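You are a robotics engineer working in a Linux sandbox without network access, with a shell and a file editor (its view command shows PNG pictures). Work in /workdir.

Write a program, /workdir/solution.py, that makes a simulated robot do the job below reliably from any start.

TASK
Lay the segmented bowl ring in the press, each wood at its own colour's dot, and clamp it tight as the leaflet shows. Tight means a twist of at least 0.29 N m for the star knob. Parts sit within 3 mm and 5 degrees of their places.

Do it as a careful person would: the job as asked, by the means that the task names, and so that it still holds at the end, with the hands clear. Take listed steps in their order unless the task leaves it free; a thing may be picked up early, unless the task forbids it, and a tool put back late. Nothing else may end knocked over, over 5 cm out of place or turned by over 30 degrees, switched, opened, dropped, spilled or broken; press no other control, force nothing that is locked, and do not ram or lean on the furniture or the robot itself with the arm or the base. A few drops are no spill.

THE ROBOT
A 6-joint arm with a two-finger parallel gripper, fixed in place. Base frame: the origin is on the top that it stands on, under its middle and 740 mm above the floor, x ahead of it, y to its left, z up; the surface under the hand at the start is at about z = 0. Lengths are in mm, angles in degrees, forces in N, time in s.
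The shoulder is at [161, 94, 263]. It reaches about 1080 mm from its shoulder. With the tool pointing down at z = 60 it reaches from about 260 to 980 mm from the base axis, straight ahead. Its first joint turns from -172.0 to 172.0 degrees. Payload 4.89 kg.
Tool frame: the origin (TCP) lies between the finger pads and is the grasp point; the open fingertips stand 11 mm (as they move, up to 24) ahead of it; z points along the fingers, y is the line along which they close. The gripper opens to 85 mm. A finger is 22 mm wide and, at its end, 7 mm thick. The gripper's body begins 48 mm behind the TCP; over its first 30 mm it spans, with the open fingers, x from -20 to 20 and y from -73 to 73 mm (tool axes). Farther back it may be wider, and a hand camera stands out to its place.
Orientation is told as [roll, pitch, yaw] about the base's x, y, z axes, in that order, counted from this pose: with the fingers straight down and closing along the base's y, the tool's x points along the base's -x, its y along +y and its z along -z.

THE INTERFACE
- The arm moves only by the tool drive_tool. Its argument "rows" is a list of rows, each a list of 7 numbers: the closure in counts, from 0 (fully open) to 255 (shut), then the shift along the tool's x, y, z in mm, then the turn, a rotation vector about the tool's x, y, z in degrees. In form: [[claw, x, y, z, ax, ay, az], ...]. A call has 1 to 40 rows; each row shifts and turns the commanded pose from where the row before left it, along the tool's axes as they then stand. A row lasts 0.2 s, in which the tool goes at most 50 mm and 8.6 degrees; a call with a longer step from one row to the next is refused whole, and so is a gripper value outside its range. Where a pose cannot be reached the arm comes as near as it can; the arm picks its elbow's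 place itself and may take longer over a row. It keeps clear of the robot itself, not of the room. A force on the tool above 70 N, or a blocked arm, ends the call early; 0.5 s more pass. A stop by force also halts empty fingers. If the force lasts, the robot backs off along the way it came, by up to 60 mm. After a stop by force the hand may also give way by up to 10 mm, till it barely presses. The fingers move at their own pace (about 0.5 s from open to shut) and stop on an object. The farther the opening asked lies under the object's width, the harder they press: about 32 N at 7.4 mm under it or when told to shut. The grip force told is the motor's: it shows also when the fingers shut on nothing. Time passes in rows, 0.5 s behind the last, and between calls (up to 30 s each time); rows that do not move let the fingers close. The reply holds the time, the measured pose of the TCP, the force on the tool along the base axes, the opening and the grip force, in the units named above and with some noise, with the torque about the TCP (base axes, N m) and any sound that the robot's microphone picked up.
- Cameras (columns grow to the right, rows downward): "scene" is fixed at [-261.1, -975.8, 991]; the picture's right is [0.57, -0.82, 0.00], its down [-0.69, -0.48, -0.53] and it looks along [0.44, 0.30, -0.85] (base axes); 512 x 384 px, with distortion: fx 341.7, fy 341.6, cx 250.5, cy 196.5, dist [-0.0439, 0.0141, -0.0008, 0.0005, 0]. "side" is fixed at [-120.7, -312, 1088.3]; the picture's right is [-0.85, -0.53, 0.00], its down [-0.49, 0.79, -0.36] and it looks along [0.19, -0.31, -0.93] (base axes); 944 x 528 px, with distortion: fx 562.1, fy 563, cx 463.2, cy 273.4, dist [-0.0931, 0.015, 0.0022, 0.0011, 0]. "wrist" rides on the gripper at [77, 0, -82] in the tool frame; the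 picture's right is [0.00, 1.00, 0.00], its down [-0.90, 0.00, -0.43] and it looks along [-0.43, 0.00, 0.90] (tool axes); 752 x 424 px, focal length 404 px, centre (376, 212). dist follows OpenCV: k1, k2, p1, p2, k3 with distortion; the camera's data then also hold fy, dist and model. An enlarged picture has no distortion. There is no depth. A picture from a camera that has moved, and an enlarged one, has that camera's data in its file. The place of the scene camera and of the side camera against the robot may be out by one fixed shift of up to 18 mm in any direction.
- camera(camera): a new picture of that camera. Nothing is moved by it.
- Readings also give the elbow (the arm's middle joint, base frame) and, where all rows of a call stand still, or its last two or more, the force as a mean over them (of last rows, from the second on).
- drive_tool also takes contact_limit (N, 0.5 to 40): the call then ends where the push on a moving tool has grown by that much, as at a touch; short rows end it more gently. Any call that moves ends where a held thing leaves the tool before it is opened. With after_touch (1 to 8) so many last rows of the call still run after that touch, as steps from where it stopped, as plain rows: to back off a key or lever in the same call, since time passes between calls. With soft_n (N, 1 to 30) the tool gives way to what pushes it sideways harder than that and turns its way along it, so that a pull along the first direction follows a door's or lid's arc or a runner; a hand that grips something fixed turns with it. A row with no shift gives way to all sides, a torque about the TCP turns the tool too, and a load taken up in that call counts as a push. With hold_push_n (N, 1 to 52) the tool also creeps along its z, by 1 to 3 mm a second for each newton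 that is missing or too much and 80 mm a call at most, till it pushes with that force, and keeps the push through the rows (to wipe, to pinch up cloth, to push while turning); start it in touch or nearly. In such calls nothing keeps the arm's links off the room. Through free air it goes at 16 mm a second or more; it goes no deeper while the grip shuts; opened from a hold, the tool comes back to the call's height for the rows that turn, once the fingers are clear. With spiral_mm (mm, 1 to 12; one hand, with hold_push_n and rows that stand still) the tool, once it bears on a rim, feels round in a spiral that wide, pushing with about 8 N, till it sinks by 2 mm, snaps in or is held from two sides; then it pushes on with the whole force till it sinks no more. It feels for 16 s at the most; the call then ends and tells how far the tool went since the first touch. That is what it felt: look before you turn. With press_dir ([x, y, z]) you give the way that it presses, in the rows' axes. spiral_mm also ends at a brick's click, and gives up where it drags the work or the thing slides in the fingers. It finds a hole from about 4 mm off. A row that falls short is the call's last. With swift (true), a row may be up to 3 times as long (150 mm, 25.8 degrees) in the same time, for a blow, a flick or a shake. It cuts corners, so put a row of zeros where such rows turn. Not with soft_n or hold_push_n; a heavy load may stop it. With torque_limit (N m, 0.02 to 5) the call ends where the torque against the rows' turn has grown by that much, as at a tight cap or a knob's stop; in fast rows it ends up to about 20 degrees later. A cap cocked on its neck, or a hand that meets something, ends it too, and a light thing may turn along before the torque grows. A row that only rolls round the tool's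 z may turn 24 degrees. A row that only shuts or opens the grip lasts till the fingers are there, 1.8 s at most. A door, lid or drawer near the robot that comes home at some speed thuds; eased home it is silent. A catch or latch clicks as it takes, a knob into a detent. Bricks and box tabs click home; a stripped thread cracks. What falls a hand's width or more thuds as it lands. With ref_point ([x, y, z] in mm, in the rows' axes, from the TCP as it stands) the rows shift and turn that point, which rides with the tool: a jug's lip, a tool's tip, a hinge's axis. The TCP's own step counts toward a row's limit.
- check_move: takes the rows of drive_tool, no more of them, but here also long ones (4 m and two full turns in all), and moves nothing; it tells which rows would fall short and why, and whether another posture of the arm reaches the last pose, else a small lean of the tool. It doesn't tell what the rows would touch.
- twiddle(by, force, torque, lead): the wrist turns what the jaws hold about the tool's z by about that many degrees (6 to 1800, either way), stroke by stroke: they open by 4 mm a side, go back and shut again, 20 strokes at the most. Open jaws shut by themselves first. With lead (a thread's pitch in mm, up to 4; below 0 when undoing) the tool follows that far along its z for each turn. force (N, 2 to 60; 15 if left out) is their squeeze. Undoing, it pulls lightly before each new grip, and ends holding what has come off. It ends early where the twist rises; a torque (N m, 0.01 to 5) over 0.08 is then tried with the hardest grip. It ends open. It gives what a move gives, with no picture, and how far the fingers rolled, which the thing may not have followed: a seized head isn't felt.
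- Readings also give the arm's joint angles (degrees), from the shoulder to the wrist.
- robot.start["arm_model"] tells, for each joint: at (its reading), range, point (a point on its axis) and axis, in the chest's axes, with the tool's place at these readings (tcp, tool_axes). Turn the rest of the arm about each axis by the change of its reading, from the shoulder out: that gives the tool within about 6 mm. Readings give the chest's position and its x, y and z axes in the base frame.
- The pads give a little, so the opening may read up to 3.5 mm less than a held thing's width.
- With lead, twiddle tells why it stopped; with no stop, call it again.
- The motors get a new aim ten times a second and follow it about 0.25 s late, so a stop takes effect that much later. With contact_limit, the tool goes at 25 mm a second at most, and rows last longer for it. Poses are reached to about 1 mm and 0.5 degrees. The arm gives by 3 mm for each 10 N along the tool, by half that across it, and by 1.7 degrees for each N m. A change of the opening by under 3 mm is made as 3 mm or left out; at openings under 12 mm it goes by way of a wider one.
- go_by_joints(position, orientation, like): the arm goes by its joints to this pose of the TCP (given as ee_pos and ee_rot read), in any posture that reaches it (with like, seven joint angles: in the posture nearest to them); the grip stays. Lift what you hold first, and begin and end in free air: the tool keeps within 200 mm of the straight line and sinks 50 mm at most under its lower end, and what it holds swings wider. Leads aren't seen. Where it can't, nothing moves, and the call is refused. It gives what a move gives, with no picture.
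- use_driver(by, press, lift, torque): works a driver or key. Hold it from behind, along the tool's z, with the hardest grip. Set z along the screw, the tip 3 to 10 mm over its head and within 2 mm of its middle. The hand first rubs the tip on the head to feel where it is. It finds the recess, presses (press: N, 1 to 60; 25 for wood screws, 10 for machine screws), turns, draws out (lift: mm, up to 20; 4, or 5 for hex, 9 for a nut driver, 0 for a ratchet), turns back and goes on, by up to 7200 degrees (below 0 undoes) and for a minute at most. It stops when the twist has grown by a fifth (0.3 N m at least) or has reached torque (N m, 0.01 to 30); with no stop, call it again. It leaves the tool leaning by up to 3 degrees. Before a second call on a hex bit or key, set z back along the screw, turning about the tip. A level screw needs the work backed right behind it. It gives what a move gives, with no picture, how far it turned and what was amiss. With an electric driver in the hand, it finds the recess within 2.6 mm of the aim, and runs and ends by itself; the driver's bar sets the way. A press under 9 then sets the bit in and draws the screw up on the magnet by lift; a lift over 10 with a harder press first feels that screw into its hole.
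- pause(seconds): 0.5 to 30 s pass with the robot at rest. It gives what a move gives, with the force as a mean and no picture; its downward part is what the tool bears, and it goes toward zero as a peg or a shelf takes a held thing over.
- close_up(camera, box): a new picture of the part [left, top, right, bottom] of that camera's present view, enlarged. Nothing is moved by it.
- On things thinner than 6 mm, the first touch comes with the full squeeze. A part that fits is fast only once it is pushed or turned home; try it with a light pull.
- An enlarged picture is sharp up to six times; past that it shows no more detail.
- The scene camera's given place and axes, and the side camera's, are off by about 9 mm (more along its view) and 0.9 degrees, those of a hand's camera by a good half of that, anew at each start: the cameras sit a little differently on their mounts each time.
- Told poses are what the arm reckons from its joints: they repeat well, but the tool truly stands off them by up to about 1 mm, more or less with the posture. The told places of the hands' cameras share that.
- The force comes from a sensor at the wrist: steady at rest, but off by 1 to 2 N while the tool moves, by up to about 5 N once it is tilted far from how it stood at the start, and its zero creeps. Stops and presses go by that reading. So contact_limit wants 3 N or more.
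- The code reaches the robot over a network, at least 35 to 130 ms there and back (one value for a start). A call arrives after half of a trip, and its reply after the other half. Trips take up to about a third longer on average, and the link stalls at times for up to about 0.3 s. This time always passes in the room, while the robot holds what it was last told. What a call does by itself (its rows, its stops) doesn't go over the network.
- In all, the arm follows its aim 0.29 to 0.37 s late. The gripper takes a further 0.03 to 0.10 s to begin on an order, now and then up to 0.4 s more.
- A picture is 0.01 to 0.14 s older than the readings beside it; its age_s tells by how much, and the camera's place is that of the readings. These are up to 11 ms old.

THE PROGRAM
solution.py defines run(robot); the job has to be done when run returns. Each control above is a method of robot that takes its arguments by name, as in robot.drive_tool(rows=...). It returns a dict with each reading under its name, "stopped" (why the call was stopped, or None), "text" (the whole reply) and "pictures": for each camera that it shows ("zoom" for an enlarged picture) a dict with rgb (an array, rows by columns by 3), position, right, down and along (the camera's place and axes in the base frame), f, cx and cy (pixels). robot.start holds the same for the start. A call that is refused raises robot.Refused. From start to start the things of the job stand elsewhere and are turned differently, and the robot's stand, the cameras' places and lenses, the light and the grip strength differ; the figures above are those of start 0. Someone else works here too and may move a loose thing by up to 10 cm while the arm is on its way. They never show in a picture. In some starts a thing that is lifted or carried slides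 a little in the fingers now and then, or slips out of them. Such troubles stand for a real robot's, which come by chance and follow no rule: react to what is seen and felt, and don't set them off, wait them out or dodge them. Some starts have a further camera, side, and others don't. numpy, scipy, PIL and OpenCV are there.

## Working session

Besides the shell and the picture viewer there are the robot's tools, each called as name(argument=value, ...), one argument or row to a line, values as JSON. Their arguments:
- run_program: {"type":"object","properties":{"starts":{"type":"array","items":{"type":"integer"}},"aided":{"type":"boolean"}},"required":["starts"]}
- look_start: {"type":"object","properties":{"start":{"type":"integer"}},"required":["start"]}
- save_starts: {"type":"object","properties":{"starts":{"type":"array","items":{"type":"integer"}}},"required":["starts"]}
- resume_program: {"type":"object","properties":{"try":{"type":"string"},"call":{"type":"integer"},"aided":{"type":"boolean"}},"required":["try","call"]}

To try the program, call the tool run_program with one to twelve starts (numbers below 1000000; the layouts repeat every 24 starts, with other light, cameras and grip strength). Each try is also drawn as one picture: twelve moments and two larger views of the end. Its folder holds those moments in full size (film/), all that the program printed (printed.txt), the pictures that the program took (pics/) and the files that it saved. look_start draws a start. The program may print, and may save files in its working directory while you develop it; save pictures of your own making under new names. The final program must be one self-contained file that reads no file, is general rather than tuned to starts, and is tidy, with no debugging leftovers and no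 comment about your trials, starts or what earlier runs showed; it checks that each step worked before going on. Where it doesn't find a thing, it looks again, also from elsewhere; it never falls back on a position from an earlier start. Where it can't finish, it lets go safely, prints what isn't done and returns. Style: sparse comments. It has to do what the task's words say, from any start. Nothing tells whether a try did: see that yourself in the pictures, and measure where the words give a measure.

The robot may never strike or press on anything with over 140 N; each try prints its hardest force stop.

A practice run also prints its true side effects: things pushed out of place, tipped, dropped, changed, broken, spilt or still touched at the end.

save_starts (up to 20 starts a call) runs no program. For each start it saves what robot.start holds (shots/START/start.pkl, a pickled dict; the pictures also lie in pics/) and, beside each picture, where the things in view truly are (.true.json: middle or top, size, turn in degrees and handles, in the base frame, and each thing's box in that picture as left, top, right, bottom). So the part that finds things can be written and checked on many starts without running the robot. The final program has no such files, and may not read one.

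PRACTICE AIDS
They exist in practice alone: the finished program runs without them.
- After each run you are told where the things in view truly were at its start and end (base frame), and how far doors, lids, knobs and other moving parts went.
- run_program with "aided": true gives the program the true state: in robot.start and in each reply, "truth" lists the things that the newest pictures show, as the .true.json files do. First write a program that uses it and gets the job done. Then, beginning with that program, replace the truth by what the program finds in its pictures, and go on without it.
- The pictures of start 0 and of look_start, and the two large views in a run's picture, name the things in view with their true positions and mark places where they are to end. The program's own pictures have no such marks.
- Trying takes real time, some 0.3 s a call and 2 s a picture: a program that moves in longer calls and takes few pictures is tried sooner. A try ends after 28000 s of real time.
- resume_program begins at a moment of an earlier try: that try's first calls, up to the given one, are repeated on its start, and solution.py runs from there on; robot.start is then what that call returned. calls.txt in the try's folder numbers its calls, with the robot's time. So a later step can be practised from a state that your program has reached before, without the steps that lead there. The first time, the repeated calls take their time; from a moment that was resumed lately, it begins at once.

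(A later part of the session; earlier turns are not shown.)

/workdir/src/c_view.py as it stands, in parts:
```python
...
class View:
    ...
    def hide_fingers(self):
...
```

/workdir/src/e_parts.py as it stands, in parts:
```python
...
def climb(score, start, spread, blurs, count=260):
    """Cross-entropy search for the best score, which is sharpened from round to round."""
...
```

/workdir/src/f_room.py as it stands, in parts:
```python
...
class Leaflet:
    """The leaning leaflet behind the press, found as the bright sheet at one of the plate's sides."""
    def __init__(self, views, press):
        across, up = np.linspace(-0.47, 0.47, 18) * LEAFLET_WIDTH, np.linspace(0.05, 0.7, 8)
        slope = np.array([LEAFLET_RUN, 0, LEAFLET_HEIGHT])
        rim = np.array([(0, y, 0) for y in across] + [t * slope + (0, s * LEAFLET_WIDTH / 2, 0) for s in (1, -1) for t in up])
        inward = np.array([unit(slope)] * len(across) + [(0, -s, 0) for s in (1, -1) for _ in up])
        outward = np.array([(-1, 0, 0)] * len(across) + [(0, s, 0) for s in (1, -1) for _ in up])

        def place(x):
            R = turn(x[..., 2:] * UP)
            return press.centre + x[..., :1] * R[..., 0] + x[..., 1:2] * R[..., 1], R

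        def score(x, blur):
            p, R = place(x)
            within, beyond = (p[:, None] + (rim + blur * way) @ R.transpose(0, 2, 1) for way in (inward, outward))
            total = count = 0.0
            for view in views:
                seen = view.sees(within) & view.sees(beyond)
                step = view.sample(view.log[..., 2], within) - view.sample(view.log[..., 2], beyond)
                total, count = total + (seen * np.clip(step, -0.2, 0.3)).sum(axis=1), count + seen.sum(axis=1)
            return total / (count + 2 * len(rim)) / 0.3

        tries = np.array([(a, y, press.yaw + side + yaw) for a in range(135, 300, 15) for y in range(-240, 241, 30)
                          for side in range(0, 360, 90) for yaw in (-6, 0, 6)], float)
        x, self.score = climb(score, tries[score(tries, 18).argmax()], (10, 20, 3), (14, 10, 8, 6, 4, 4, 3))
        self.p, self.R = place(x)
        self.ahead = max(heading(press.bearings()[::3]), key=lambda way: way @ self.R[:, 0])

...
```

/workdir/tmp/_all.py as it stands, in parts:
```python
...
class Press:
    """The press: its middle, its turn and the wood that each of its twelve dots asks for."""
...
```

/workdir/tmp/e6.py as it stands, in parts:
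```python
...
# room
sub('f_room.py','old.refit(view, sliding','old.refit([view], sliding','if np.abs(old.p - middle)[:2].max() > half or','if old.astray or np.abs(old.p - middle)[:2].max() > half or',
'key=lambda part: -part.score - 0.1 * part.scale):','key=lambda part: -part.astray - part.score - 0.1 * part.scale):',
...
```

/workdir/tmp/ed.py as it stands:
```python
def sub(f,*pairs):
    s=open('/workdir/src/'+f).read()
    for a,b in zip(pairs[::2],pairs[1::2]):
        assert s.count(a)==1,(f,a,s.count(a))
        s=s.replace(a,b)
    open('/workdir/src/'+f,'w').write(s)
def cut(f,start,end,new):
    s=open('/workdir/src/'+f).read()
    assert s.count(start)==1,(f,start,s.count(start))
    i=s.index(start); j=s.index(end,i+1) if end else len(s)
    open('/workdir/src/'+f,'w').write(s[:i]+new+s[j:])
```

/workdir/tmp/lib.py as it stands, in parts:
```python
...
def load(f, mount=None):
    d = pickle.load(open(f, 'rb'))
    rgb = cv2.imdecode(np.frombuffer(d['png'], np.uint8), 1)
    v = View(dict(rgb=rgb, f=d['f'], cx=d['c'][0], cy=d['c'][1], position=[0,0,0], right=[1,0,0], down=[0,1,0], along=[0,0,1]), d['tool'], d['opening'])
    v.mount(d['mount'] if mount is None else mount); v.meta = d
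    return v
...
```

```bash
cd /workdir; cat src/h_job.py; cat src/dev_rec.py
```

```text
class Job:
    def __init__(self, robot):
        self.robot = robot
        self.arm = Arm(robot)
        self.room = Room(self.arm.kin)
        self.plan = Planner(self.room)
        self.hold = self.table = self.lost = None
        self.widths, self.tight = [], False

    def checked(self, stopped):
        """Passes on why a move ended early, unless the held part has gone."""
        if self.hold and self.arm.width < self.hold.width - 7:
            self.hold, self.lost = None, at_height(self.arm.p, 0)
            raise Setback("the part slipped out")
        return stopped

    def move(self, *stops):
        if self.checked(self.arm.move(*stops)):
            raise Setback("the way was blocked")

    def travel(self, goal, *beyond):
        """Goes to a pose by a free route, if there is one and the poses beyond it are in reach too."""
        spheres = self.hold.spheres() if self.hold else hand_spheres(self.arm.opening)
        for stops in islice(self.room.routes(self.arm.aim, goal, spheres, bool(self.hold)), 3):
            if self.arm.reaches([*stops, *beyond]):
                self.move(*stops)
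                return True
        return False

    def look(self):
        view = self.arm.look()
        if self.table is not None:
            view.tint(self.table)
        return view

    def look_at(self, target, distance, facing=180.0, lean=25.0):
        """A picture of the target. The camera's side faces `facing`, counted from the way out from the base."""
        self.arm.set_opening(85)
        facing += bearing(target - self.arm.kin.root)
        for more, aside in sorted(product((0, 12, 24, -25), (0, 15, -20, 40, -45, 90, -90, 180)),
                                  key=lambda option: abs(option[0]) + abs(option[1]) / 2):
            R = tool_axes(facing + aside, lean + more)
            if self.travel((target - R @ (LENS_AT + distance * LENS_AXES[:, 2]), R)):
                return self.look()
        return None

    def rise(self):
        """Lifts the hand above everything; it swings forward first where the robot's own body is in the way."""
        arm, root = self.arm, self.arm.kin.root
        for angle in (0, 10, 20, 30):
            swing = turn(-np.sign(bearing(arm.p - root)) * angle * UP)
            p, R = root + swing @ (arm.p - root), swing @ arm.R
            if arm.reaches([(p, R), (at_height(p, 400), R)]):
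                return self.move((p, R), (at_height(p, 400), R))

    def find_press(self):
        pictures = self.robot.start["pictures"]
        guesses = sorted((spot_press(View(pictures[name])) for name in pictures if name != "wrist"), key=lambda g: -g[0])
        sweep = [at_height(self.arm.kin.root, 0) + 560 * heading(a) for a in (-60, -15, 30, 75, -100)]
        self.rise()
        for guess in [place for _, place in guesses] + sweep:
            view = self.look_at(guess, 480, -125)
            score, centre = spot_press(view) if view else (0, None)
            if score > 0.15 and apart(centre, guess) > 100:
                view = self.look_at(centre, 480, -125) or view
                score, centre = spot_press(view)
            if score > 0.15 and self.measure_press(Press(view, centre)):
                self.table = self.room.press.table_colour(view)
                return
        raise Trouble("the press can't be found")

    def measure_press(self, press):
        self.room.press, sightings = press, []
        for distance, facing, lean in ((310, -45, 0), (300, -135, 0), (290, 135, 25), (225, 45, 0), (260, 90, 0), (330, -90, 12)):
            view = self.look_at(press.centre + PLATE_TOP * UP, distance, facing, lean)
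            dots = press.find_dots(view, 20) if view else {}
            if len(dots) >= 5:
                sightings.append((view, dots))
                self.arm.mount, misfit = press.calibrate(sightings)
                if len(sightings) >= 4 and misfit < 1.0 and press.read_colours(sightings):
                    return True
        self.room.press, self.arm.mount = None, np.zeros(6)
        return False

    def overviews(self):
        for along, facing in ((-380, 0), (-130, 0), (120, 180), (330, 180)):
            yield self.room.press.centre + along * self.room.axis, 500, facing

    def survey(self):
        room, press = self.room, self.room.press
        room.axis = max(heading(press.bearings()[::3]), key=lambda way: way @ (self.arm.kin.root - press.centre))
        views = [(self.look_at(*where), where[0]) for where in self.overviews()]
        views = [(view, target) for view, target in views if view]
        room.leaflet = Leaflet([view for view, _ in views], press)
        if room.leaflet.score < 0.3:
            raise Trouble("the leaflet, which the hand has to keep clear of, can't be made out")
        for view, target in views:
            room.notice(view, target, 450)
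            room.mask(view)
        room.map_clutter([view for view, _ in views])
        known = np.concatenate([press.corners(), room.leaflet.corners(0)[:2], *(part.outline() for part in room.parts)])
        room.area = cv2.convexHull(known[:, :2].astype(np.float32))

    def look_round(self, target):
        """Pictures of a place from two sides."""
        views = (self.look_at(target, 270, facing, 8) for facing in (-45, 135, 45))
        return list(islice(filter(None, views), 2))

    def scan(self, kind, places):
        for target, distance, facing in places:
            view = self.plan.missing(kind) and self.look_at(target, distance, facing)
            if view:
                self.room.notice(view, target, 0.8 * distance)

    def search_fallen(self, kind, target, least, views=None):
        views = self.plan.missing(kind) and (views or self.look_round(target))
        if views:
            self.room.notice_fallen(views, kind, target, self.plan.goals(kind), least)

    def search(self, kind):
        """Looks where a part was last, then over the whole table, at the press, and at the table from nearer by."""
        room, centre = self.room, self.room.press.centre
        last = centre if self.lost is None else self.lost
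        views = self.look_round(last)
        if kind != "collar":  # the other parts may have tipped over and still look much as if they stood
            self.search_fallen(kind, last, 0.53, views)
        for view in views:
            room.notice(view, last, 250)
        self.scan(kind, self.overviews())
        self.search_fallen(kind, last, 0.53, views)
        self.search_fallen(kind, centre, 0.53)
        self.scan(kind, [(centre + along * room.axis + ahead * room.leaflet.ahead, 340, facing) for facing in (30, 210)
                         for ahead in (-30, -260, 180) for along in range(-480, 400, 210)])
        self.search_fallen(kind, last, 0.42, views)
        if self.plan.goals(kind) and not any(part.kind == kind for part in room.parts):
            raise Trouble(f"no {kind} part can be found")

    def approach(self, kind):
        """Goes over a part and returns a hold on it that rests on a picture from there."""
        fresh = []
        for _ in range(20):
            hold = next(self.plan.holds(kind, self.arm.aim), None)
            if hold is None:
                break
            hover = backed(hold.pose, HOVER)
            self.arm.set_opening(hold.opening)
            if hold.part in fresh and apart(hover[0], self.arm.p) < 10 and np.sum(hover[1] * self.arm.R) > 2.97:
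                return hold
            if self.travel(hover, hold.pose):
                self.lost = at_height(hold.part.p, 0)
                if hold.part.astray:
                    return hold
                hold.part.score = hold.part.scale = 0.0  # the picture from here outranks all earlier ones
                fresh = self.room.notice(self.look(), hold.part.p, 150)
                if self.plan.missing(kind) and not any(part.kind == kind for part in fresh):
                    raise Setback("the part isn't where it was")
                if any(part.kind == kind and apart(part.p, hold.part.p) < 20 for part in fresh):
                    continue
            self.plan.failed.append(hold.pose)
        raise Setback(f"no {kind} part can be reached")

    def sight_held(self):
        """The held part's pose as the hand camera sees it: near where it should be, unless it is clearly elsewhere."""
        view, (x, y, z) = self.look(), self.arm.R.T
        part = self.hold.part_at(self.arm.p, self.arm.R)
        near = part.refit([view], [(0.7 * x, 0 * y), (0.7 * z, 0 * y)], (1, 0.7, 0.4, 0.3), pull=0.004, colour=False)
        far = part.refit([view], [(3 * x, 0 * y), (4 * z, 0 * y), (0 * y, 5 * y)], pull=0.01, colour=False)
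        seen = far if far.score > near.score + 0.04 else near
        return seen, (seen.p - part.p) @ self.arm.R, np.linalg.norm(turn_between(part.R, seen.R))

    def pick(self, hold):
        arm, part = self.arm, hold.part
        self.move(backed(hold.pose, HOVER - 10))
        arm.settle(backed(hold.pose, HOVER - 10))
        arm.feel(hold.pose)
        self.room.parts.remove(part)
        widths = (19, 50) if part.kind in WOODS and not hold.direct else (hold.width - 4, hold.width + 2)
        if np.linalg.norm(arm.p - hold.pose[0]) > 3.5 or not widths[0] < arm.grip(0) < widths[1]:
            self.plan.failed.append(hold.pose)
            arm.grip(hold.opening)
            self.move(backed(arm.aim, HOVER))
            raise Setback("the part wasn't gripped")
        y = arm.R[:, 1]
        centred = replace(part, p=part.p + y * (y @ (arm.p - hold.pose[0])), R=arm.R @ hold.pose[1].T @ part.R)
        self.hold = replace(hold, part=centred, pose=(arm.p, arm.R), width=arm.width)
        if hold.direct:
            _, self.hold.bias, turned = self.sight_held()
            self.widths += [arm.width] * (part.kind in WOODS)
            odd_width = part.kind in WOODS and abs(arm.width - np.median(self.widths)) > 0.9
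            centred.astray = bool(odd_width or np.linalg.norm(self.hold.bias) > 3.2 or turned > 6)
            self.hold.direct = not centred.astray
        self.move(raised(arm.aim, LIFT))

    def check_hold(self):
        """Looks whether the part has slid between the pads since it was gripped."""
        seen, shift, turned = self.sight_held()
        slid = np.linalg.norm(shift - self.hold.bias)
        if slid > 8 or turned > 15:
            raise Setback("the part has slid too far in the fingers")
        if slid > 1.9 or turned > 3:
            self.hold.part = Part(seen.kind, seen.p - self.arm.R @ self.hold.bias, seen.R)
            self.hold.pose = (self.arm.p, self.arm.R)

    def release(self, gap, *retreat):
        width, self.hold = self.hold.width, None
        self.arm.grip(width + 2 * gap)
        if retreat:
            self.move(*retreat)

    def lower(self, height, slack=2.0, limit=6.0):
        """Goes straight down to the height, or to a touch that comes twice at the same place."""
        arm, before = self.arm, np.inf
        while height + slack < arm.p[2] < before - 1:
            before = arm.p[2]
            self.checked(arm.feel((at_height(arm.aim[0], height), arm.aim[1]), limit))

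    def set_down(self):
        """Puts the held part on a free spot of the table; after a mishap it has to be found there anew."""
        arm, hold = self.arm, self.hold
        for pose, again in islice(self.plan.rests(hold, arm.aim), 16):
            if self.travel(raised(pose, LIFT + 10), pose, again.pose):
                self.lower(pose[0][2] - 6)
                if arm.p[2] - pose[0][2] < 12:
                    self.lost = at_height(again.part.p, 0)
                    if not (hold.part.astray or hold.direct):
                        self.room.parts.append(again.part)
                    self.release((hold.opening - hold.width) / 2, backed(arm.aim, HOVER))
                    return
                self.move(raised(pose, LIFT + 10))
        raise Trouble(f"there is no free spot for the {hold.part.kind} part")

    def seat(self, height, catch):
        """Lowers the held part, and feels it in once it is within `catch`; returns how far the tool stays above the height."""
        arm = self.arm
        for _ in range(3):
            self.lower(height - 3, 3 + SEATED)
            before = arm.p[2]
            if height + SEATED < before < height + catch:
                self.checked(arm.wiggle(12, 3))
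            if not height + SEATED < arm.p[2] < before - 1:
                break
        return arm.p[2] - height

    def wedge_in(self, goal, outward):
        """Lowers a segment outside its place, where the gap is wider, and slides it in just above the fence."""
        arm, over = self.arm, raised(goal, FENCE_TOP - PLATE_TOP + 2)
        above = (at_height(goal[0] + outward, goal[0][2] + SEG_HEIGHT + 4), goal[1])
        self.move(above)
        arm.settle(above)
        self.lower(over[0][2])
        if arm.p[2] < over[0][2] + 4:
            self.checked(arm.feel((at_height(arm.aim[0] - outward, arm.aim[0][2]), arm.aim[1]), 12.0))
        return self.seat(goal[0][2], 10)

    def slip_on(self, goal, depth):
        self.move(raised(goal, depth + 4))
        self.arm.settle(raised(goal, depth + 4))
        return self.seat(goal[0][2], depth + 4)

    def tamp(self, top):
        """Presses on a point with the shut fingers; returns whether it bears them at that height."""
        arm, p = self.arm, top + finger_reach(0) * UP
        pose = (p, arm.kin.axes(p, -UP, np.clip(arm.kin.roll(*arm.aim), -160, 160)))
        arm.set_opening(0)
        if not self.travel(raised(pose, 35)):
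            raise Setback("there is no way to the press")
        self.lower(p[2] - 5, limit=10.0)
        bears = abs(arm.p[2] - p[2]) < SEATED + 0.4
        self.move(raised(arm.aim, 35))
        return bears

    def confirm(self, k):
        """Feels whether the segment at dot k is down, and counts it as lost if it isn't."""
        if not self.tamp(self.room.press.slot(k)[0] + SEG_HEIGHT / 2 * UP):
            self.lost = at_height(self.room.placed.pop(k).p, 0)
            raise Setback("a segment isn't down in its place")

    def check_ring(self):
        views = self.look_round(self.room.press.centre + FENCE_TOP * UP)
        for k, part in list(self.room.placed.items()):
            seen = views and Part(part.kind, *self.room.press.slot(k)).refit(views, floating(1, 1.5), (1.5, 1, 0.7, 0.4))
            if not seen or seen.score < 0.45 or np.linalg.norm(seen.p - part.p) > 4.5:
                self.confirm(k)

    def insert(self):
        arm, kind = self.arm, self.hold.part.kind
        name, pose = self.plan.best_goal(self.hold, self.plan.goals(kind))[1]
        depth = SEG_HEIGHT if kind in WOODS else ROD_TOP - Part(kind, *pose).bottom()
        if not self.travel(raised(self.hold.tool_for(*pose), depth + 13)):
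            raise Setback("there is no way to the press")
        for offset in (8, 12, 16):
            self.check_hold()
            goal = self.hold.tool_for(*pose)
            left = self.wedge_in(goal, offset * pose[1][:, 0]) if kind in WOODS else self.slip_on(goal, depth)
            if left < (10 if kind in WOODS else SEATED + 1):
                self.room.placed[name] = Part(kind, *pose)
                self.release(4 if kind in WOODS else 6, raised(arm.aim, depth + 20))
                if kind in WOODS and left > SEATED:
                    self.confirm(name)
                return
            self.move(raised(arm.aim, depth + 13 - left))
        raise Setback("the part doesn't go in")

    def tighten(self):
        """Runs the knob down stroke by stroke, and ends in small steps until the twist is there."""
        arm, kin, centre = self.arm, self.arm.kin, self.room.press.centre
        start, turned = centre + (STACK["knob"] - 6 + finger_reach(50)) * UP, 0.0
        axes = kin.axes(start, -UP, np.array(-160.0))
        arm.set_opening(64)
        if not self.travel(raised((start, axes), 30)):
            raise Setback("there is no way to the knob")
        arm.feel((start, axes))
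        for _ in range(14):
            sunk = min(turned / 360 * ROD_PITCH, STACK["knob"] - KNOB_HOME)
            self.move((start - sunk * UP, kin.axes(start, -UP, kin.roll(*arm.aim))))
            arm.roll_by(-160 - kin.roll(*arm.aim))
            arm.grip(54)
            rest = arm.torque[2]
            if arm.grip(0) < 40:
                raise Trouble("the knob isn't on the rod")
            arm.drive([raised(arm.aim, -0.8)])
            arm.roll_by(320, torque_limit=0.12)
            while kin.roll(*arm.aim) < 155 and arm.torque[2] - rest < TWIST:
                arm.roll_by(4)
            turned += kin.roll(*arm.aim) + 160
            tight = arm.torque[2] - rest >= TWIST
            arm.grip(62)
            if tight:
                self.move(raised(arm.aim, 45))
                self.tight = self.tamp(centre + (KNOB_HOME + 12) * UP)
                break
        if not self.tight:
            raise Trouble("the knob doesn't come down tight on the collar")

    def step(self, kind, doubtful):
        """Takes one part to the press, or to where it can be gripped better; returns whether it is in."""
        if self.hold:
            self.set_down()
        if self.plan.missing(kind):
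            self.search(kind)
            if not self.plan.goals(kind):
                return True
        if "disc" not in self.room.placed and (kind == "disc" or doubtful) and not any(part.astray for part in self.room.parts):
            self.check_ring()
        self.pick(self.approach(kind))
        if not self.hold.direct:
            return False
        self.insert()
        return True

    def work(self):
        self.find_press()
        self.survey()
        tries, total, doubtful = 0, 0, False
        while kind := next((kind for kind in SHAPES if self.plan.goals(kind)), None):
            tries, total = tries + 1, total + 1
            if tries > 12 or total > 70:
                raise Trouble(f"the {kind} part can't be put in")
            try:
                if self.step(kind, doubtful):
                    tries = 0
                doubtful = False
            except Setback as why:
                print(f"{kind}: {why}")
                doubtful = apart(self.arm.p, self.room.press.centre) < PLATE_HALF
                self.room.parts = [part for part in self.room.parts if not part.astray]
        self.tighten()

    def withdraw(self):
        """Lets go of what the hand still holds, and takes the hand away."""
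        with suppress(Trouble, Setback):
            if self.hold:
                self.set_down()
        with suppress(Setback):
            if self.hold:
                self.lower(0.0)
                self.release(4)
        self.arm.move(backed(self.arm.aim, 90))

    def left_to_do(self):
        waiting = [f"{self.plan.needed(kind)} x {kind}" for kind in SHAPES if self.plan.needed(kind)] if self.room.press else ["all parts"]
        return ", ".join(waiting + ["the tightening"])


def run(robot):
    job = Job(robot)
    try:
        job.work()
    except (Trouble, Setback, robot.Refused) as why:
        print(f"Stopped: {why}. Not done: {job.left_to_do()}.")
    job.withdraw()




import pickle as _pk, time as _tm, inspect as _in, traceback as _tb
np.set_printoptions(precision=1, suppress=True, linewidth=200)
_S = dict(n=0, calls=0, t=0.0, truth={}, reply=None, job=None, cpu=_tm.process_time())
_log = open('log.txt', 'w')
def _say(*a):
    print(f"[{_S['calls']} {_S['t']:.0f}s]", *a, file=_log, flush=True)
_KIND = {'map': 'maple', 'wal': 'walnut', 'pad': 'padauk', 'pre': 'disc', 'ste': 'collar', 'sta': 'knob'}
def _true(part):
    ts = [t for t in _S.get('now') or [] if _KIND.get(t['name'][:3]) == part.kind and 'leaflet' not in t['name']]
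    if not ts: return ''
    t = min(ts, key=lambda t: np.linalg.norm(np.array(t['centre']) - part.p))
    return f"true-est {np.array(t['centre']) - part.p} yaw {wrap(t['yaw'] - bearing(part.R[:, 0])):.0f} tilt {t['tilt']}"
def _fmt(x):
    if isinstance(x, Part): return f"{x.kind}{x.p} y{bearing(x.R[:, 0]):.0f} s{x.score:.2f}{'' if x.upright() else ' TILT%.0f' % np.degrees(np.arccos(abs(x.R[2, 2])))}"
    if isinstance(x, Hold): return f"Hold({_fmt(x.part)} tcp{x.pose[0]} lean{np.degrees(np.arccos(min(1, -x.pose[1][2, 2]))):.0f} w{x.width:.0f}/{x.opening:.0f} direct={x.direct})"
    if isinstance(x, tuple) and len(x) == 2 and isinstance(x[0], np.ndarray): return str(x[0])
    if isinstance(x, list): return '[' + '; '.join(_fmt(y) for y in x) + ']'
    if isinstance(x, View): return 'view'
    return str(x)
def _wrap(cls, name, after=None):
    f = getattr(cls, name)
    def g(self, *a, **k):
        try: r = f(self, *a, **k)
        except (Setback, Trouble) as e:
            _say(name, 'raised', repr(e)); raise
        _say(name, *(map(_fmt, a) if name not in ('notice', 'pick', 'measure_press', 'notice_fallen') else ()), '->', _fmt(r)[:900 if name != 'feel' else 7], after(self, r) if after else '')
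        return r
    setattr(cls, name, g)
_look = Arm.look
def _rec_look(self):
    view = _look(self)
    _S['n'] += 1
    tag = '_'.join(f.function for f in _in.stack()[1:6] if f.function not in ('g', 'look'))
    job = _S['job']
    _pk.dump(dict(png=cv2.imencode('.png', view.rgb.astype(np.uint8))[1].tobytes(), f=view.focal[0], c=view.centre, tool=view.tool, opening=view.opening,
                  mount=self.mount, tag=tag, truth=_S.get('now'), time=_S['t'], call=_S['calls'], table=job.table,
                  parts=[vars(p) for p in job.room.parts], placed={k: vars(p) for k, p in job.room.placed.items()}, lost=job.lost, held=job.hold and vars(job.hold.part_at(self.p, self.R))), open(f"v_{_S['n']:03d}.pkl", 'wb'))
    _say('look', _S['n'], tag)
    return view
Arm.look = _rec_look
_refit = Part.refit
def _rec_refit(self, *a, **k):
    r = _refit(self, *a, **k)
    who = _in.currentframe().f_back.f_code.co_name
    if who == 'check_ring': _say('   ring', self.kind, f'{r.score:.2f}', r.p - self.p)
    if who in ('sight_held',):
        R = _S['job'].arm.R
        _say('   fit', who, f"{r.score:.2f}", 'shift', (r.p - self.p) @ R, 'turn', turn_between(self.R, r.R) @ self.R.T @ R, _true(r))
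    return r
Part.refit = _rec_refit
for _n in ('set_down', 'insert', 'search', 'tighten', 'find_press'): _wrap(Job, _n)
_wrap(Job, 'approach', lambda s, r: _true(r.part))
_wrap(Job, 'pick', lambda s, r: f"width {s.arm.width}")
_wrap(Job, 'tamp', lambda s, r: '')
_wrap(Room, 'notice_fallen', lambda s, r: r and _true(r))
_wrap(Job, 'seat', lambda s, r: f"at {s.arm.p}")
_wrap(Job, 'measure_press', lambda s, r: s.room.press and f"{s.room.press.centre} {s.room.press.yaw:.2f} {np.round(s.arm.mount, 2).tolist()} {s.room.press.woods}")
_wrap(Job, 'survey', lambda s, r: f"leaflet {s.room.leaflet.score:.2f} {s.room.leaflet.p} n={len(s.room.parts)} {_fmt(s.room.parts)}")
_wrap(Room, 'notice')
_wrap(Arm, 'wiggle', lambda s, r: f"at {s.p}")
_wrap(Arm, 'feel', lambda s, r: f"at {s.p} F{s.force}")
class _Spy:
    def __init__(self, robot):
        self._r = robot; self.start = robot.start; self.Refused = robot.Refused
    def __getattr__(self, name):
        def call(**k):
            _S['calls'] += 1
            try: r = getattr(self._r, name)(**k)
            except self.Refused as e:
                _say(name, 'REFUSED', e); raise
            _S['t'] = r.get('time_s', _S['t']); _S['reply'] = r
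            if name == 'camera': _S['now'] = r.get('truth')
            if name == 'check_move' and 'fall short' in r['text']: _say('check_move', r['text'][:260].replace('\n', ' '))
            if name == 'drive_tool':
                if r['stopped'] and 'contact_limit' not in k: _say('STOP', r['stopped'][:200], r['ee_pos'], r['grip_width'])
                if r.get('sound') or r.get('sounds'): _say('SOUND', r.get('sound') or r.get('sounds'))
                if _in.stack()[2].function == 'roll_by' and k['rows'][0][0] == 255: _say('  turn', r['ee_pos'], 'F', r['wrist_force'], 'T', r['torque'], r['grip_width'], round(sum(x[6] for x in k['rows'])))
            return r
        return call
_init = Job.__init__
def _rec_init(self, robot):
    _init(self, robot); _S['job'] = self
Job.__init__ = _rec_init
_run = run
def run(robot):
    try: _run(_Spy(robot))
    except Exception:
        _say(_tb.format_exc()); print(_tb.format_exc()[-600:])
    job = _S['job']
    _pk.dump(dict(press=job.room.press and vars(job.room.press), leaflet=job.room.leaflet and vars(job.room.leaflet), clutter=job.room.clutter, axis=job.room.axis, area=job.room.area,
                  model=robot.start.get('arm_model'), chest=robot.start['chest position']), open('known.pkl', 'wb'))
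    print(f"end: tight={job.tight} placed={len(job.room.placed)} t={_S['t']:.0f}s calls={_S['calls']} pics={_S['n']} cpu={_tm.process_time() - _S['cpu']:.0f}")
```

```bash
cd /workdir; cat tmp/lib.py; cat tmp/sh.py; grep -h "survey ->" runs/0{18,19,20,21,22,23,24,25}_*/log.txt | awk '{print $7}' | sort | uniq -c; grep -H "survey" runs/024_start59/log.txt | cut -c1-200
```

```text
import glob, pickle, sys, time
import numpy as np, cv2
np.set_printoptions(precision=2, suppress=True, linewidth=180)
_src = ''.join(open(f).read() for f in sorted(glob.glob('/workdir/src/[a-z]_*.py')))
open('/workdir/tmp/_all.py','w').write(_src)
exec(compile(_src, '/workdir/tmp/_all.py', 'exec'))
def load(f, mount=None):
    d = pickle.load(open(f, 'rb'))
    rgb = cv2.imdecode(np.frombuffer(d['png'], np.uint8), 1)
    v = View(dict(rgb=rgb, f=d['f'], cx=d['c'][0], cy=d['c'][1], position=[0,0,0], right=[1,0,0], down=[0,1,0], along=[0,0,1]), d['tool'], d['opening'])
    v.mount(d['mount'] if mount is None else mount); v.meta = d
    return v
def show(view, scale=1):
    im = view.rgb.astype(np.uint8)[..., ::-1].copy()
    return cv2.resize(im, None, fx=scale, fy=scale, interpolation=cv2.INTER_CUBIC) if scale != 1 else im
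def poly(im, px, col=(0,255,0), scale=1, closed=True):
    cv2.polylines(im, [np.round(((np.asarray(px)+0.5)*scale-0.5)*16).astype(np.int32)], closed, col, 1, cv2.LINE_AA, 4)
def tile(ims, cols, out='/workdir/tmp/a.png'):
    H=max(i.shape[0] for i in ims); W=max(i.shape[1] for i in ims)
    ims=[np.pad(i,((0,H-i.shape[0]),(0,W-i.shape[1]),(0,0))) for i in ims]
    while len(ims)%cols: ims.append(ims[0]*0)
    cv2.imwrite(out,np.vstack([np.hstack(ims[i:i+cols]) for i in range(0,len(ims),cols)]))
def dataset(s):
    mount, pv = pickle.load(open('/workdir/tmp/cal.pkl','rb'))[s]
    press = Press.__new__(Press); vars(press).update(pv)
    known = pickle.load(open(f'/workdir/runs/008_start{s}/known.pkl','rb'))[0]
    return [load(f, mount) for f in sorted(glob.glob(f'/workdir/runs/008_start{s}/v_*.pkl'))], press, list(known.values())
def overlay(v, part, scale=3, half=190, gamma=0.6, centre=None):
    im=(255*(show(v,scale)/255)**gamma).astype(np.uint8); sh=part.shape
    rays=(v.p-part.p)@part.R-sh.points; f=(np.einsum('ni,nfi->nf',rays,sh.faces)>0).sum(1)
    for q,k in zip(v.project(part.outline()),f):
        if k: cv2.circle(im,tuple(np.round((q+0.5)*scale-0.5).astype(int).tolist()),1,(0,255,0) if k==1 else (255,128,0),-1)
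    c=((v.project(part.p) if centre is None else np.array(centre))*scale).astype(int); im=np.pad(im,((half,half),(half,half),(0,0)))
    c=np.clip(c,0,[im.shape[1]-2*half,im.shape[0]-2*half])
    return im[c[1]:c[1]+2*half,c[0]:c[0]+2*half]
from lib import *
d=sys.argv[1]; ims=[]
for n in sys.argv[2:]:
    v=load(f'/workdir/runs/{d}/v_{int(n):03d}.pkl'); im=show(v)
    cv2.putText(im,f"{n} {v.meta['tag'][:24]} {v.meta['time']:.0f}s",(5,18),0,0.6,(0,255,0),2); ims.append(im if len(sys.argv)<7 else cv2.resize(im,None,fx=.66,fy=.66,interpolation=cv2.INTER_AREA))
tile(ims,2 if len(ims)<5 else 3)
      1 0.32
      1 0.34
      1 0.35
      4 0.36
      6 0.37
      8 0.38
      8 0.39
     10 0.40
      9 0.41
      6 0.42
runs/024_start59/log.txt:[20 26s] look 6 look_at_survey_work
runs/024_start59/log.txt:[23 29s] look 7 look_at_survey_work
runs/024_start59/log.txt:[26 35s] look 8 look_at_survey_work
runs/024_start59/log.txt:[29 37s] look 9 look_at_survey_work
runs/024_start59/log.txt:[29 37s] survey -> None leaflet 0.39 [ 444.3 -428.1    0. ] n=14 [disc[ 302.6 -338.8   16. ] y0 s0.74; padauk[ 183.  -795.1   11. ] y12 s0.72; padauk[ 442.7 -681.1   11. ] y-1grep: runs/019_*/log.txt: No such file or directory
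```

```bash
cd /workdir/tmp; python sh.py 025_start59 6 7 8 9
```

```text
(no output)
```

View /workdir/tmp/a.png

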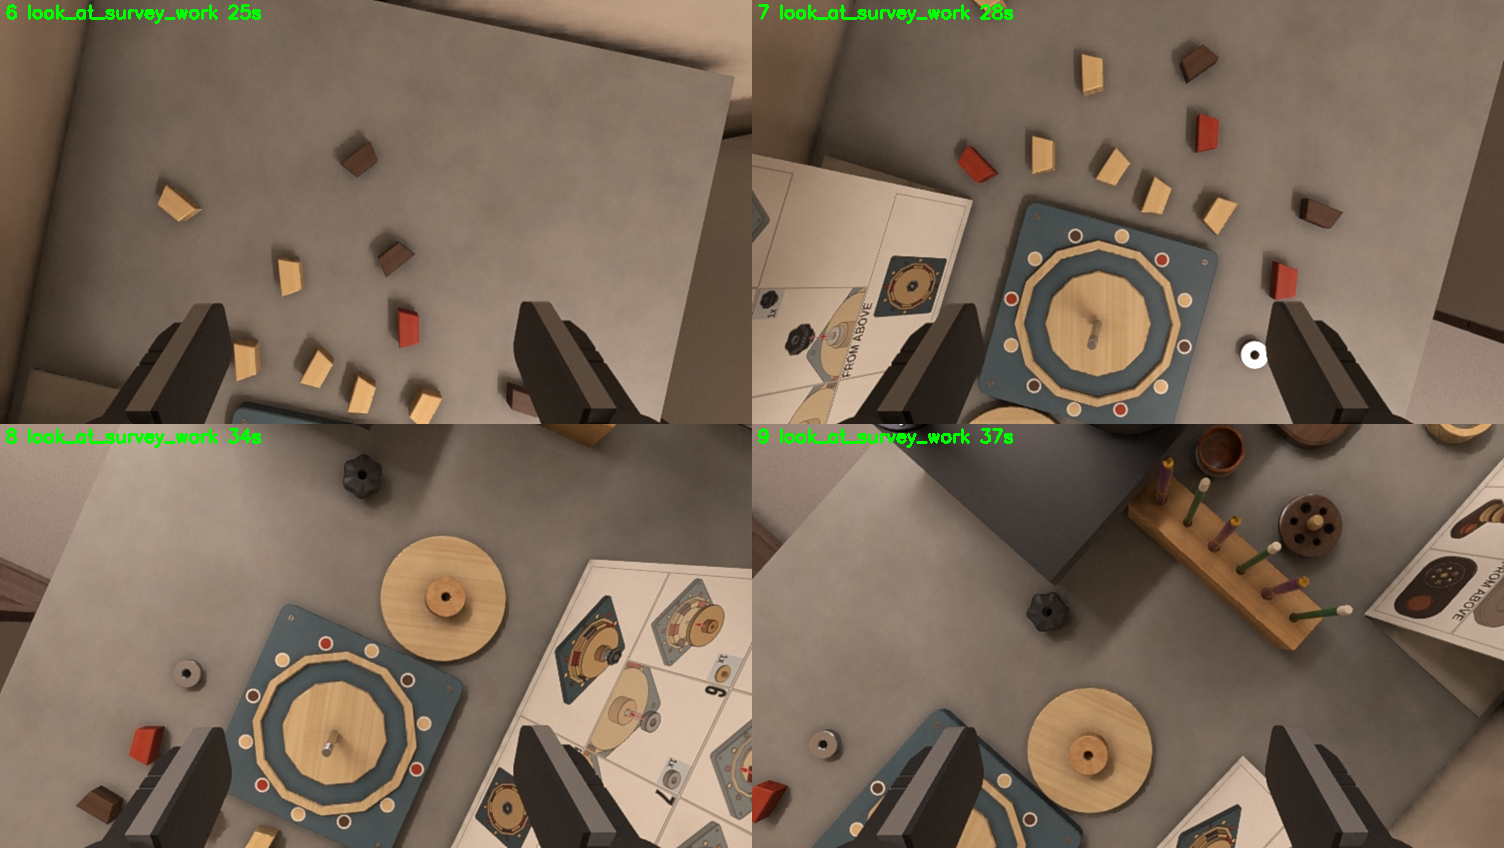

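```bash
cd /workdir; grep -H "survey ->" runs/0{18,20,21,22,23,24,25}_*/log.txt | sed 's/\(.*\)\/log.txt.*leaflet \([0-9.]*\) \(\[[^]]*\]\).*/\2 \1 \3/' | sort | head -70; head -8 runs/024_start59/log.txt; python - <<'E'
import pickle
for r in ('024','025'):
    k=pickle.load(open(f'runs/{r}_start59/known.pkl','rb')); print(k['leaflet'], k['press'])
E
```

```text
0.32 runs/025_start72 [ 453.7 -634.6    0.4]
0.34 runs/024_start60 [ 492.2 -457.5    0.4]
0.35 runs/021_start66 [ 490.2 -528.    -0. ]
0.36 runs/018_start45 [ 457.  -632.     0.5]
0.36 runs/021_start39 [ 484.2 -603.1   -0.1]
0.36 runs/021_start54 [ 478.8 -585.7    0.6]
0.36 runs/024_start63 [ 483.7 -608.2   -0.3]
0.37 runs/018_start29 [ 502.4 -485.9    0.2]
0.37 runs/020_start30 [ 478.1 -583.4    0.7]
0.37 runs/020_start37 [ 464.  -541.3    0.4]
0.37 runs/022_start49 [ 495.4 -439.3    0.1]
0.37 runs/022_start50 [ 446.8 -587.    -0. ]
0.37 runs/024_start61 [ 465.5 -539.4    0.5]
0.38 runs/018_start25 [ 496.4 -441.3   -0.2]
0.38 runs/020_start29 [ 503.3 -485.7    0.2]
0.38 runs/021_start43 [ 454.1 -550.8    0.3]
0.38 runs/022_start52 [ 496.8 -540.4    0.2]
0.38 runs/023_start40 [ 451.8 -585.8    0.3]
0.38 runs/023_start49 [ 495.1 -440.3    0.3]
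0.38 runs/024_start69 [ 457.5 -632.2   -0.1]
0.38 runs/025_start81 [770.  -66.9   0.5]
0.39 runs/021_start40 [ 451.5 -585.9    0.4]
0.39 runs/021_start46 [ 438.  -610.    -0.1]
0.39 runs/022_start40 [ 451.8 -586.6    0.3]
0.39 runs/023_start50 [ 446.6 -587.2   -0. ]
0.39 runs/023_start56 [ 489.4 -447.1    0.4]
0.39 runs/023_start57 [768.7 -67.5   0.3]
0.39 runs/024_start59 [ 444.3 -428.1    0. ]
0.39 runs/024_start65 [ 462.4 -532.     0. ]
0.40 runs/018_start26 [ 447.3 -591.    -0. ]
0.40 runs/018_start27 [ 498.5 -500.1    0.2]
0.40 runs/018_start34 [ 488.2 -443.7    0.2]
0.40 runs/018_start35 [ 445.1 -431.8   -0.1]
0.40 runs/018_start42 [ 489.1 -528.2    0.1]
0.40 runs/020_start27 [ 498.2 -500.4    0.1]
0.40 runs/020_start35 [ 445.6 -432.1   -0. ]
0.40 runs/020_start42 [ 489.9 -528.    -0. ]
0.40 runs/024_start67 [ 455.4 -547.6   -0.3]
0.40 runs/025_start74 [ 446.6 -590.1    0.4]
0.41 runs/018_start31 [ 427.5 -499.3    0.8]
0.41 runs/020_start31 [ 427.2 -498.     0.4]
0.41 runs/022_start51 [ 497.1 -499.6   -0.1]
0.41 runs/022_start53 [ 502.7 -483.3   -0.3]
0.41 runs/023_start55 [ 425.9 -503.6    0.7]
0.41 runs/024_start68 [ 822.  -106.8    0.4]
0.41 runs/024_start70 [ 439.  -610.1    0.2]
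0.41 runs/025_start71 [ 424.1 -445.8    0. ]
0.41 runs/025_start73 [ 497.3 -443.1    0. ]
0.42 runs/018_start38 [658.8 -37.1  -0.3]
0.42 runs/018_start47 [ 422.6 -447.4   -0.1]
0.42 runs/020_start47 [ 422.4 -449.1    0.2]
0.42 runs/024_start58 [ 489.3 -445.2    0.4]
0.42 runs/024_start62 [659.9 -37.5  -0.8]
0.42 runs/024_start64 [ 453.5 -587.4    0.5]
[5 6s] look 1 look_at_find_press_work
[8 10s] look 2 look_at_measure_press_find_press
[11 14s] look 3 look_at_measure_press_find_press
[14 18s] look 4 look_at_measure_press_find_press
[17 22s] look 5 look_at_measure_press_find_press
[17 22s] measure_press -> True [ 249.2 -540.     0. ] 0.28 [3.75, 0.93, -2.29, 0.36, 0.12, -0.0] ['padauk', 'maple', 'walnut', 'maple', 'padauk', 'maple', 'walnut', 'maple', 'padauk', 'maple', 'walnut', 'maple']
[17 22s] find_press -> None 
[20 26s] look 6 look_at_survey_work
{'score': 0.39285716556367417, 'p': array([ 4.44289757e+02, -4.28063785e+02,  3.74170220e-02]), 'R': array([[ 0.99968464,  0.02511201,  0.        ],
       [-0.02511201,  0.99968464,  0.        ],
       [ 0.        ,  0.        ,  1.        ]]), 'ahead': array([0.99998828, 0.00484238, 0.        ])} {'yaw': np.float64(0.27744907303398003), 'centre': array([ 2.49152399e+02, -5.39957923e+02,  3.74170220e-02]), 'woods': ['padauk', 'maple', 'walnut', 'maple', 'padauk', 'maple', 'walnut', 'maple', 'padauk', 'maple', 'walnut', 'maple']}
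{'score': 0.2206754163314736, 'p': array([ 3.85235560e+02, -4.35710816e+02,  3.52272294e-02]), 'R': array([[ 0.99999291,  0.00376674,  0.        ],
       [-0.00376674,  0.99999291,  0.        ],
       [ 0.        ,  0.        ,  1.        ]]), 'ahead': array([0.99998845, 0.00480677, 0.        ])} {'yaw': np.float64(0.2754085773382144), 'centre': array([ 2.49182533e+02, -5.39981158e+02,  3.52272294e-02]), 'woods': ['padauk', 'maple', 'walnut', 'maple', 'padauk', 'maple', 'walnut', 'maple', 'padauk', 'maple', 'walnut', 'maple']}
```

```bash
cd /workdir/tmp; cat > t38.py <<'E'
from lib import *
import re
def views_of(d):
    out=[]
    for f in sorted(glob.glob(d+'/v_*.pkl'))[:16]:
        m=pickle.load(open(f,'rb'))
        if m['tag'].startswith('look_at_survey') or m['tag'].startswith('look_at_<listcomp>_survey'):
            v=load(f); v.hide_fingers(); out.append(v)
    return out
runs=sorted(sum((glob.glob(f'/workdir/runs/{r}_start*') for r in sys.argv[1:]),[]))
for d in runs:
    k=pickle.load(open(d+'/known.pkl','rb'))
    if not k['press']: continue
    press=Press.__new__(Press); vars(press).update(k['press'])
    vs=views_of(d)
    t=time.time(); L=Leaflet(vs,press)
    print(d[-11:],len(vs),f"{L.score:.2f}",L.p[:2],'was',f"{k['leaflet']['score']:.2f}",f"{np.linalg.norm(L.p-k['leaflet']['p']):.0f}",f"{time.time()-t:.1f}s",getattr(L,'dbg',''))
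E
cd /workdir/tmp; python - <<'E'
from ed import *
sub('f_room.py','''        x, self.score = climb(score, tries[score(tries, 18).argmax()], (10, 20, 3), (14, 10, 8, 6, 4, 4, 3))
''','''        starts = [tries[k] for blur in (18, 9) for k in np.argsort(-score(tries, blur))[:4]]
        fits = [climb(score, start, (10, 20, 3), (14, 10, 8, 6, 4, 4, 3)) for start in starts]
        self.dbg = np.round([f[1] for f in fits], 2)
        x, self.score = max(fits, key=lambda fit: fit[1])
''')
E
python t38.py 021 022 023 024 025
```

```text
021_start39 4 0.36 [ 484.18 -603.06] was 0.36 0 1.3s [0.36 0.36 0.11 0.21 0.36 0.21 0.11 0.14]
021_start40 4 0.39 [ 451.46 -585.95] was 0.39 0 1.1s [0.39 0.39 0.39 0.39 0.39 0.39 0.39 0.2 ]
021_start43 4 0.38 [ 454.12 -550.77] was 0.38 0 1.1s [0.38 0.38 0.38 0.22 0.21 0.22 0.22 0.11]
021_start46 4 0.39 [ 438.13 -608.95] was 0.39 1 1.0s [0.39 0.39 0.22 0.39 0.23 0.16 0.23 0.23]
021_start54 4 0.36 [ 478.82 -585.68] was 0.36 0 1.1s [0.36 0.36 0.22 0.21 0.23 0.23 0.12 0.21]
021_start66 4 0.35 [ 490.16 -528.04] was 0.35 0 1.0s [0.35 0.1  0.1  0.35 0.24 0.24 0.17 0.35]
022_start40 4 0.39 [ 451.85 -586.64] was 0.39 0 1.1s [0.39 0.39 0.39 0.39 0.39 0.39 0.39 0.14]
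022_start49 4 0.38 [ 495.43 -439.65] was 0.37 0 1.3s [0.37 0.12 0.23 0.17 0.37 0.38 0.38 0.38]
022_start50 4 0.37 [ 446.8 -587.2] was 0.37 0 1.2s [0.37 0.37 0.37 0.37 0.37 0.37 0.37 0.18]
022_start51 4 0.41 [ 497.08 -499.65] was 0.41 0 1.3s [0.41 0.41 0.41 0.12 0.41 0.41 0.41 0.41]
022_start52 4 0.38 [ 496.82 -540.39] was 0.38 0 1.3s [0.38 0.38 0.2  0.14 0.38 0.16 0.38 0.38]
022_start53 4 0.41 [ 503.59 -484.  ] was 0.41 1 1.4s [0.41 0.41 0.41 0.22 0.41 0.41 0.18 0.15]
023_start40 4 0.38 [ 451.76 -585.8 ] was 0.38 0 1.2s [0.38 0.38 0.38 0.38 0.38 0.38 0.13 0.38]
023_start49 4 0.38 [ 495.01 -440.3 ] was 0.38 0 1.0s [0.38 0.09 0.21 0.11 0.38 0.38 0.38 0.38]
023_start50 4 0.39 [ 446.61 -587.4 ] was 0.39 0 1.0s [0.39 0.39 0.39 0.19 0.39 0.39 0.39 0.2 ]
023_start55 4 0.41 [ 425.96 -503.38] was 0.41 0 1.3s [0.41 0.18 0.41 0.41 0.18 0.16 0.16 0.13]
023_start56 4 0.39 [ 489.36 -447.08] was 0.39 0 1.4s [0.39 0.39 0.39 0.22 0.14 0.12 0.39 0.13]
023_start57 4 0.39 [768.68 -67.45] was 0.39 0 1.3s [0.39 0.39 0.39 0.39 0.39 0.39 0.39 0.14]
024_start58 4 0.42 [ 489.35 -445.17] was 0.42 0 1.2s [0.42 0.42 0.42 0.14 0.42 0.42 0.15 0.14]
024_start59 4 0.39 [ 444.29 -428.06] was 0.39 0 1.3s [0.39 0.22 0.22 0.21 0.39 0.39 0.39 0.23]
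024_start60 4 0.35 [ 493.26 -456.75] was 0.34 1 1.4s [0.34 0.35 0.34 0.09 0.13 0.14 0.11 0.12]
024_start61 4 0.37 [ 465.48 -539.39] was 0.37 0 1.3s [0.37 0.37 0.37 0.37 0.37 0.15 0.12 0.2 ]
024_start62 4 0.42 [659.85 -37.47] was 0.42 0 1.3s [0.42 0.18 0.42 0.42 0.18 0.12 0.12 0.14]
024_start63 4 0.36 [ 483.7  -608.19] was 0.36 0 1.1s [0.36 0.18 0.09 0.21 0.36 0.18 0.21 0.36]
024_start64 4 0.42 [ 453.49 -587.37] was 0.42 0 0.9s [0.42 0.42 0.42 0.42 0.42 0.42 0.42 0.42]
024_start65 4 0.39 [ 462.47 -531.95] was 0.39 0 1.1s [0.39 0.39 0.14 0.39 0.39 0.39 0.39 0.15]
024_start67 4 0.40 [ 455.38 -547.63] was 0.40 0 1.1s [0.4  0.4  0.4  0.22 0.13 0.21 0.15 0.22]
024_start68 4 0.41 [ 822.02 -106.81] was 0.41 0 1.0s [0.41 0.41 0.41 0.41 0.21 0.41 0.16 0.21]
024_start69 4 0.38 [ 457.49 -632.17] was 0.38 0 1.1s [0.38 0.38 0.13 0.38 0.38 0.38 0.38 0.14]
024_start70 4 0.41 [ 438.95 -610.12] was 0.41 0 1.2s [0.41 0.41 0.21 0.41 0.15 0.21 0.21 0.14]
025_start59 4 0.39 [ 443.45 -427.35] was 0.22 59 1.2s [0.22 0.39 0.22 0.23 0.39 0.39 0.15 0.39]
025_start71 4 0.41 [ 424.14 -445.79] was 0.41 0 1.2s [0.41 0.22 0.41 0.25 0.41 0.22 0.22 0.16]
025_start72 4 0.32 [ 453.69 -634.56] was 0.32 0 0.8s [0.32 0.22 0.32 0.32 0.32 0.15 0.16 0.15]
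025_start73 4 0.41 [ 497.41 -443.52] was 0.41 0 0.8s [0.41 0.41 0.41 0.16 0.41 0.41 0.41 0.41]
025_start74 4 0.40 [ 446.58 -590.08] was 0.40 0 0.8s [0.4 0.4 0.4 0.4 0.4 0.4 0.4 0.4]
025_start81 4 0.38 [770.   -66.88] was 0.38 0 0.8s [0.38 0.38 0.38 0.25 0.38 0.17 0.17 0.16]
```

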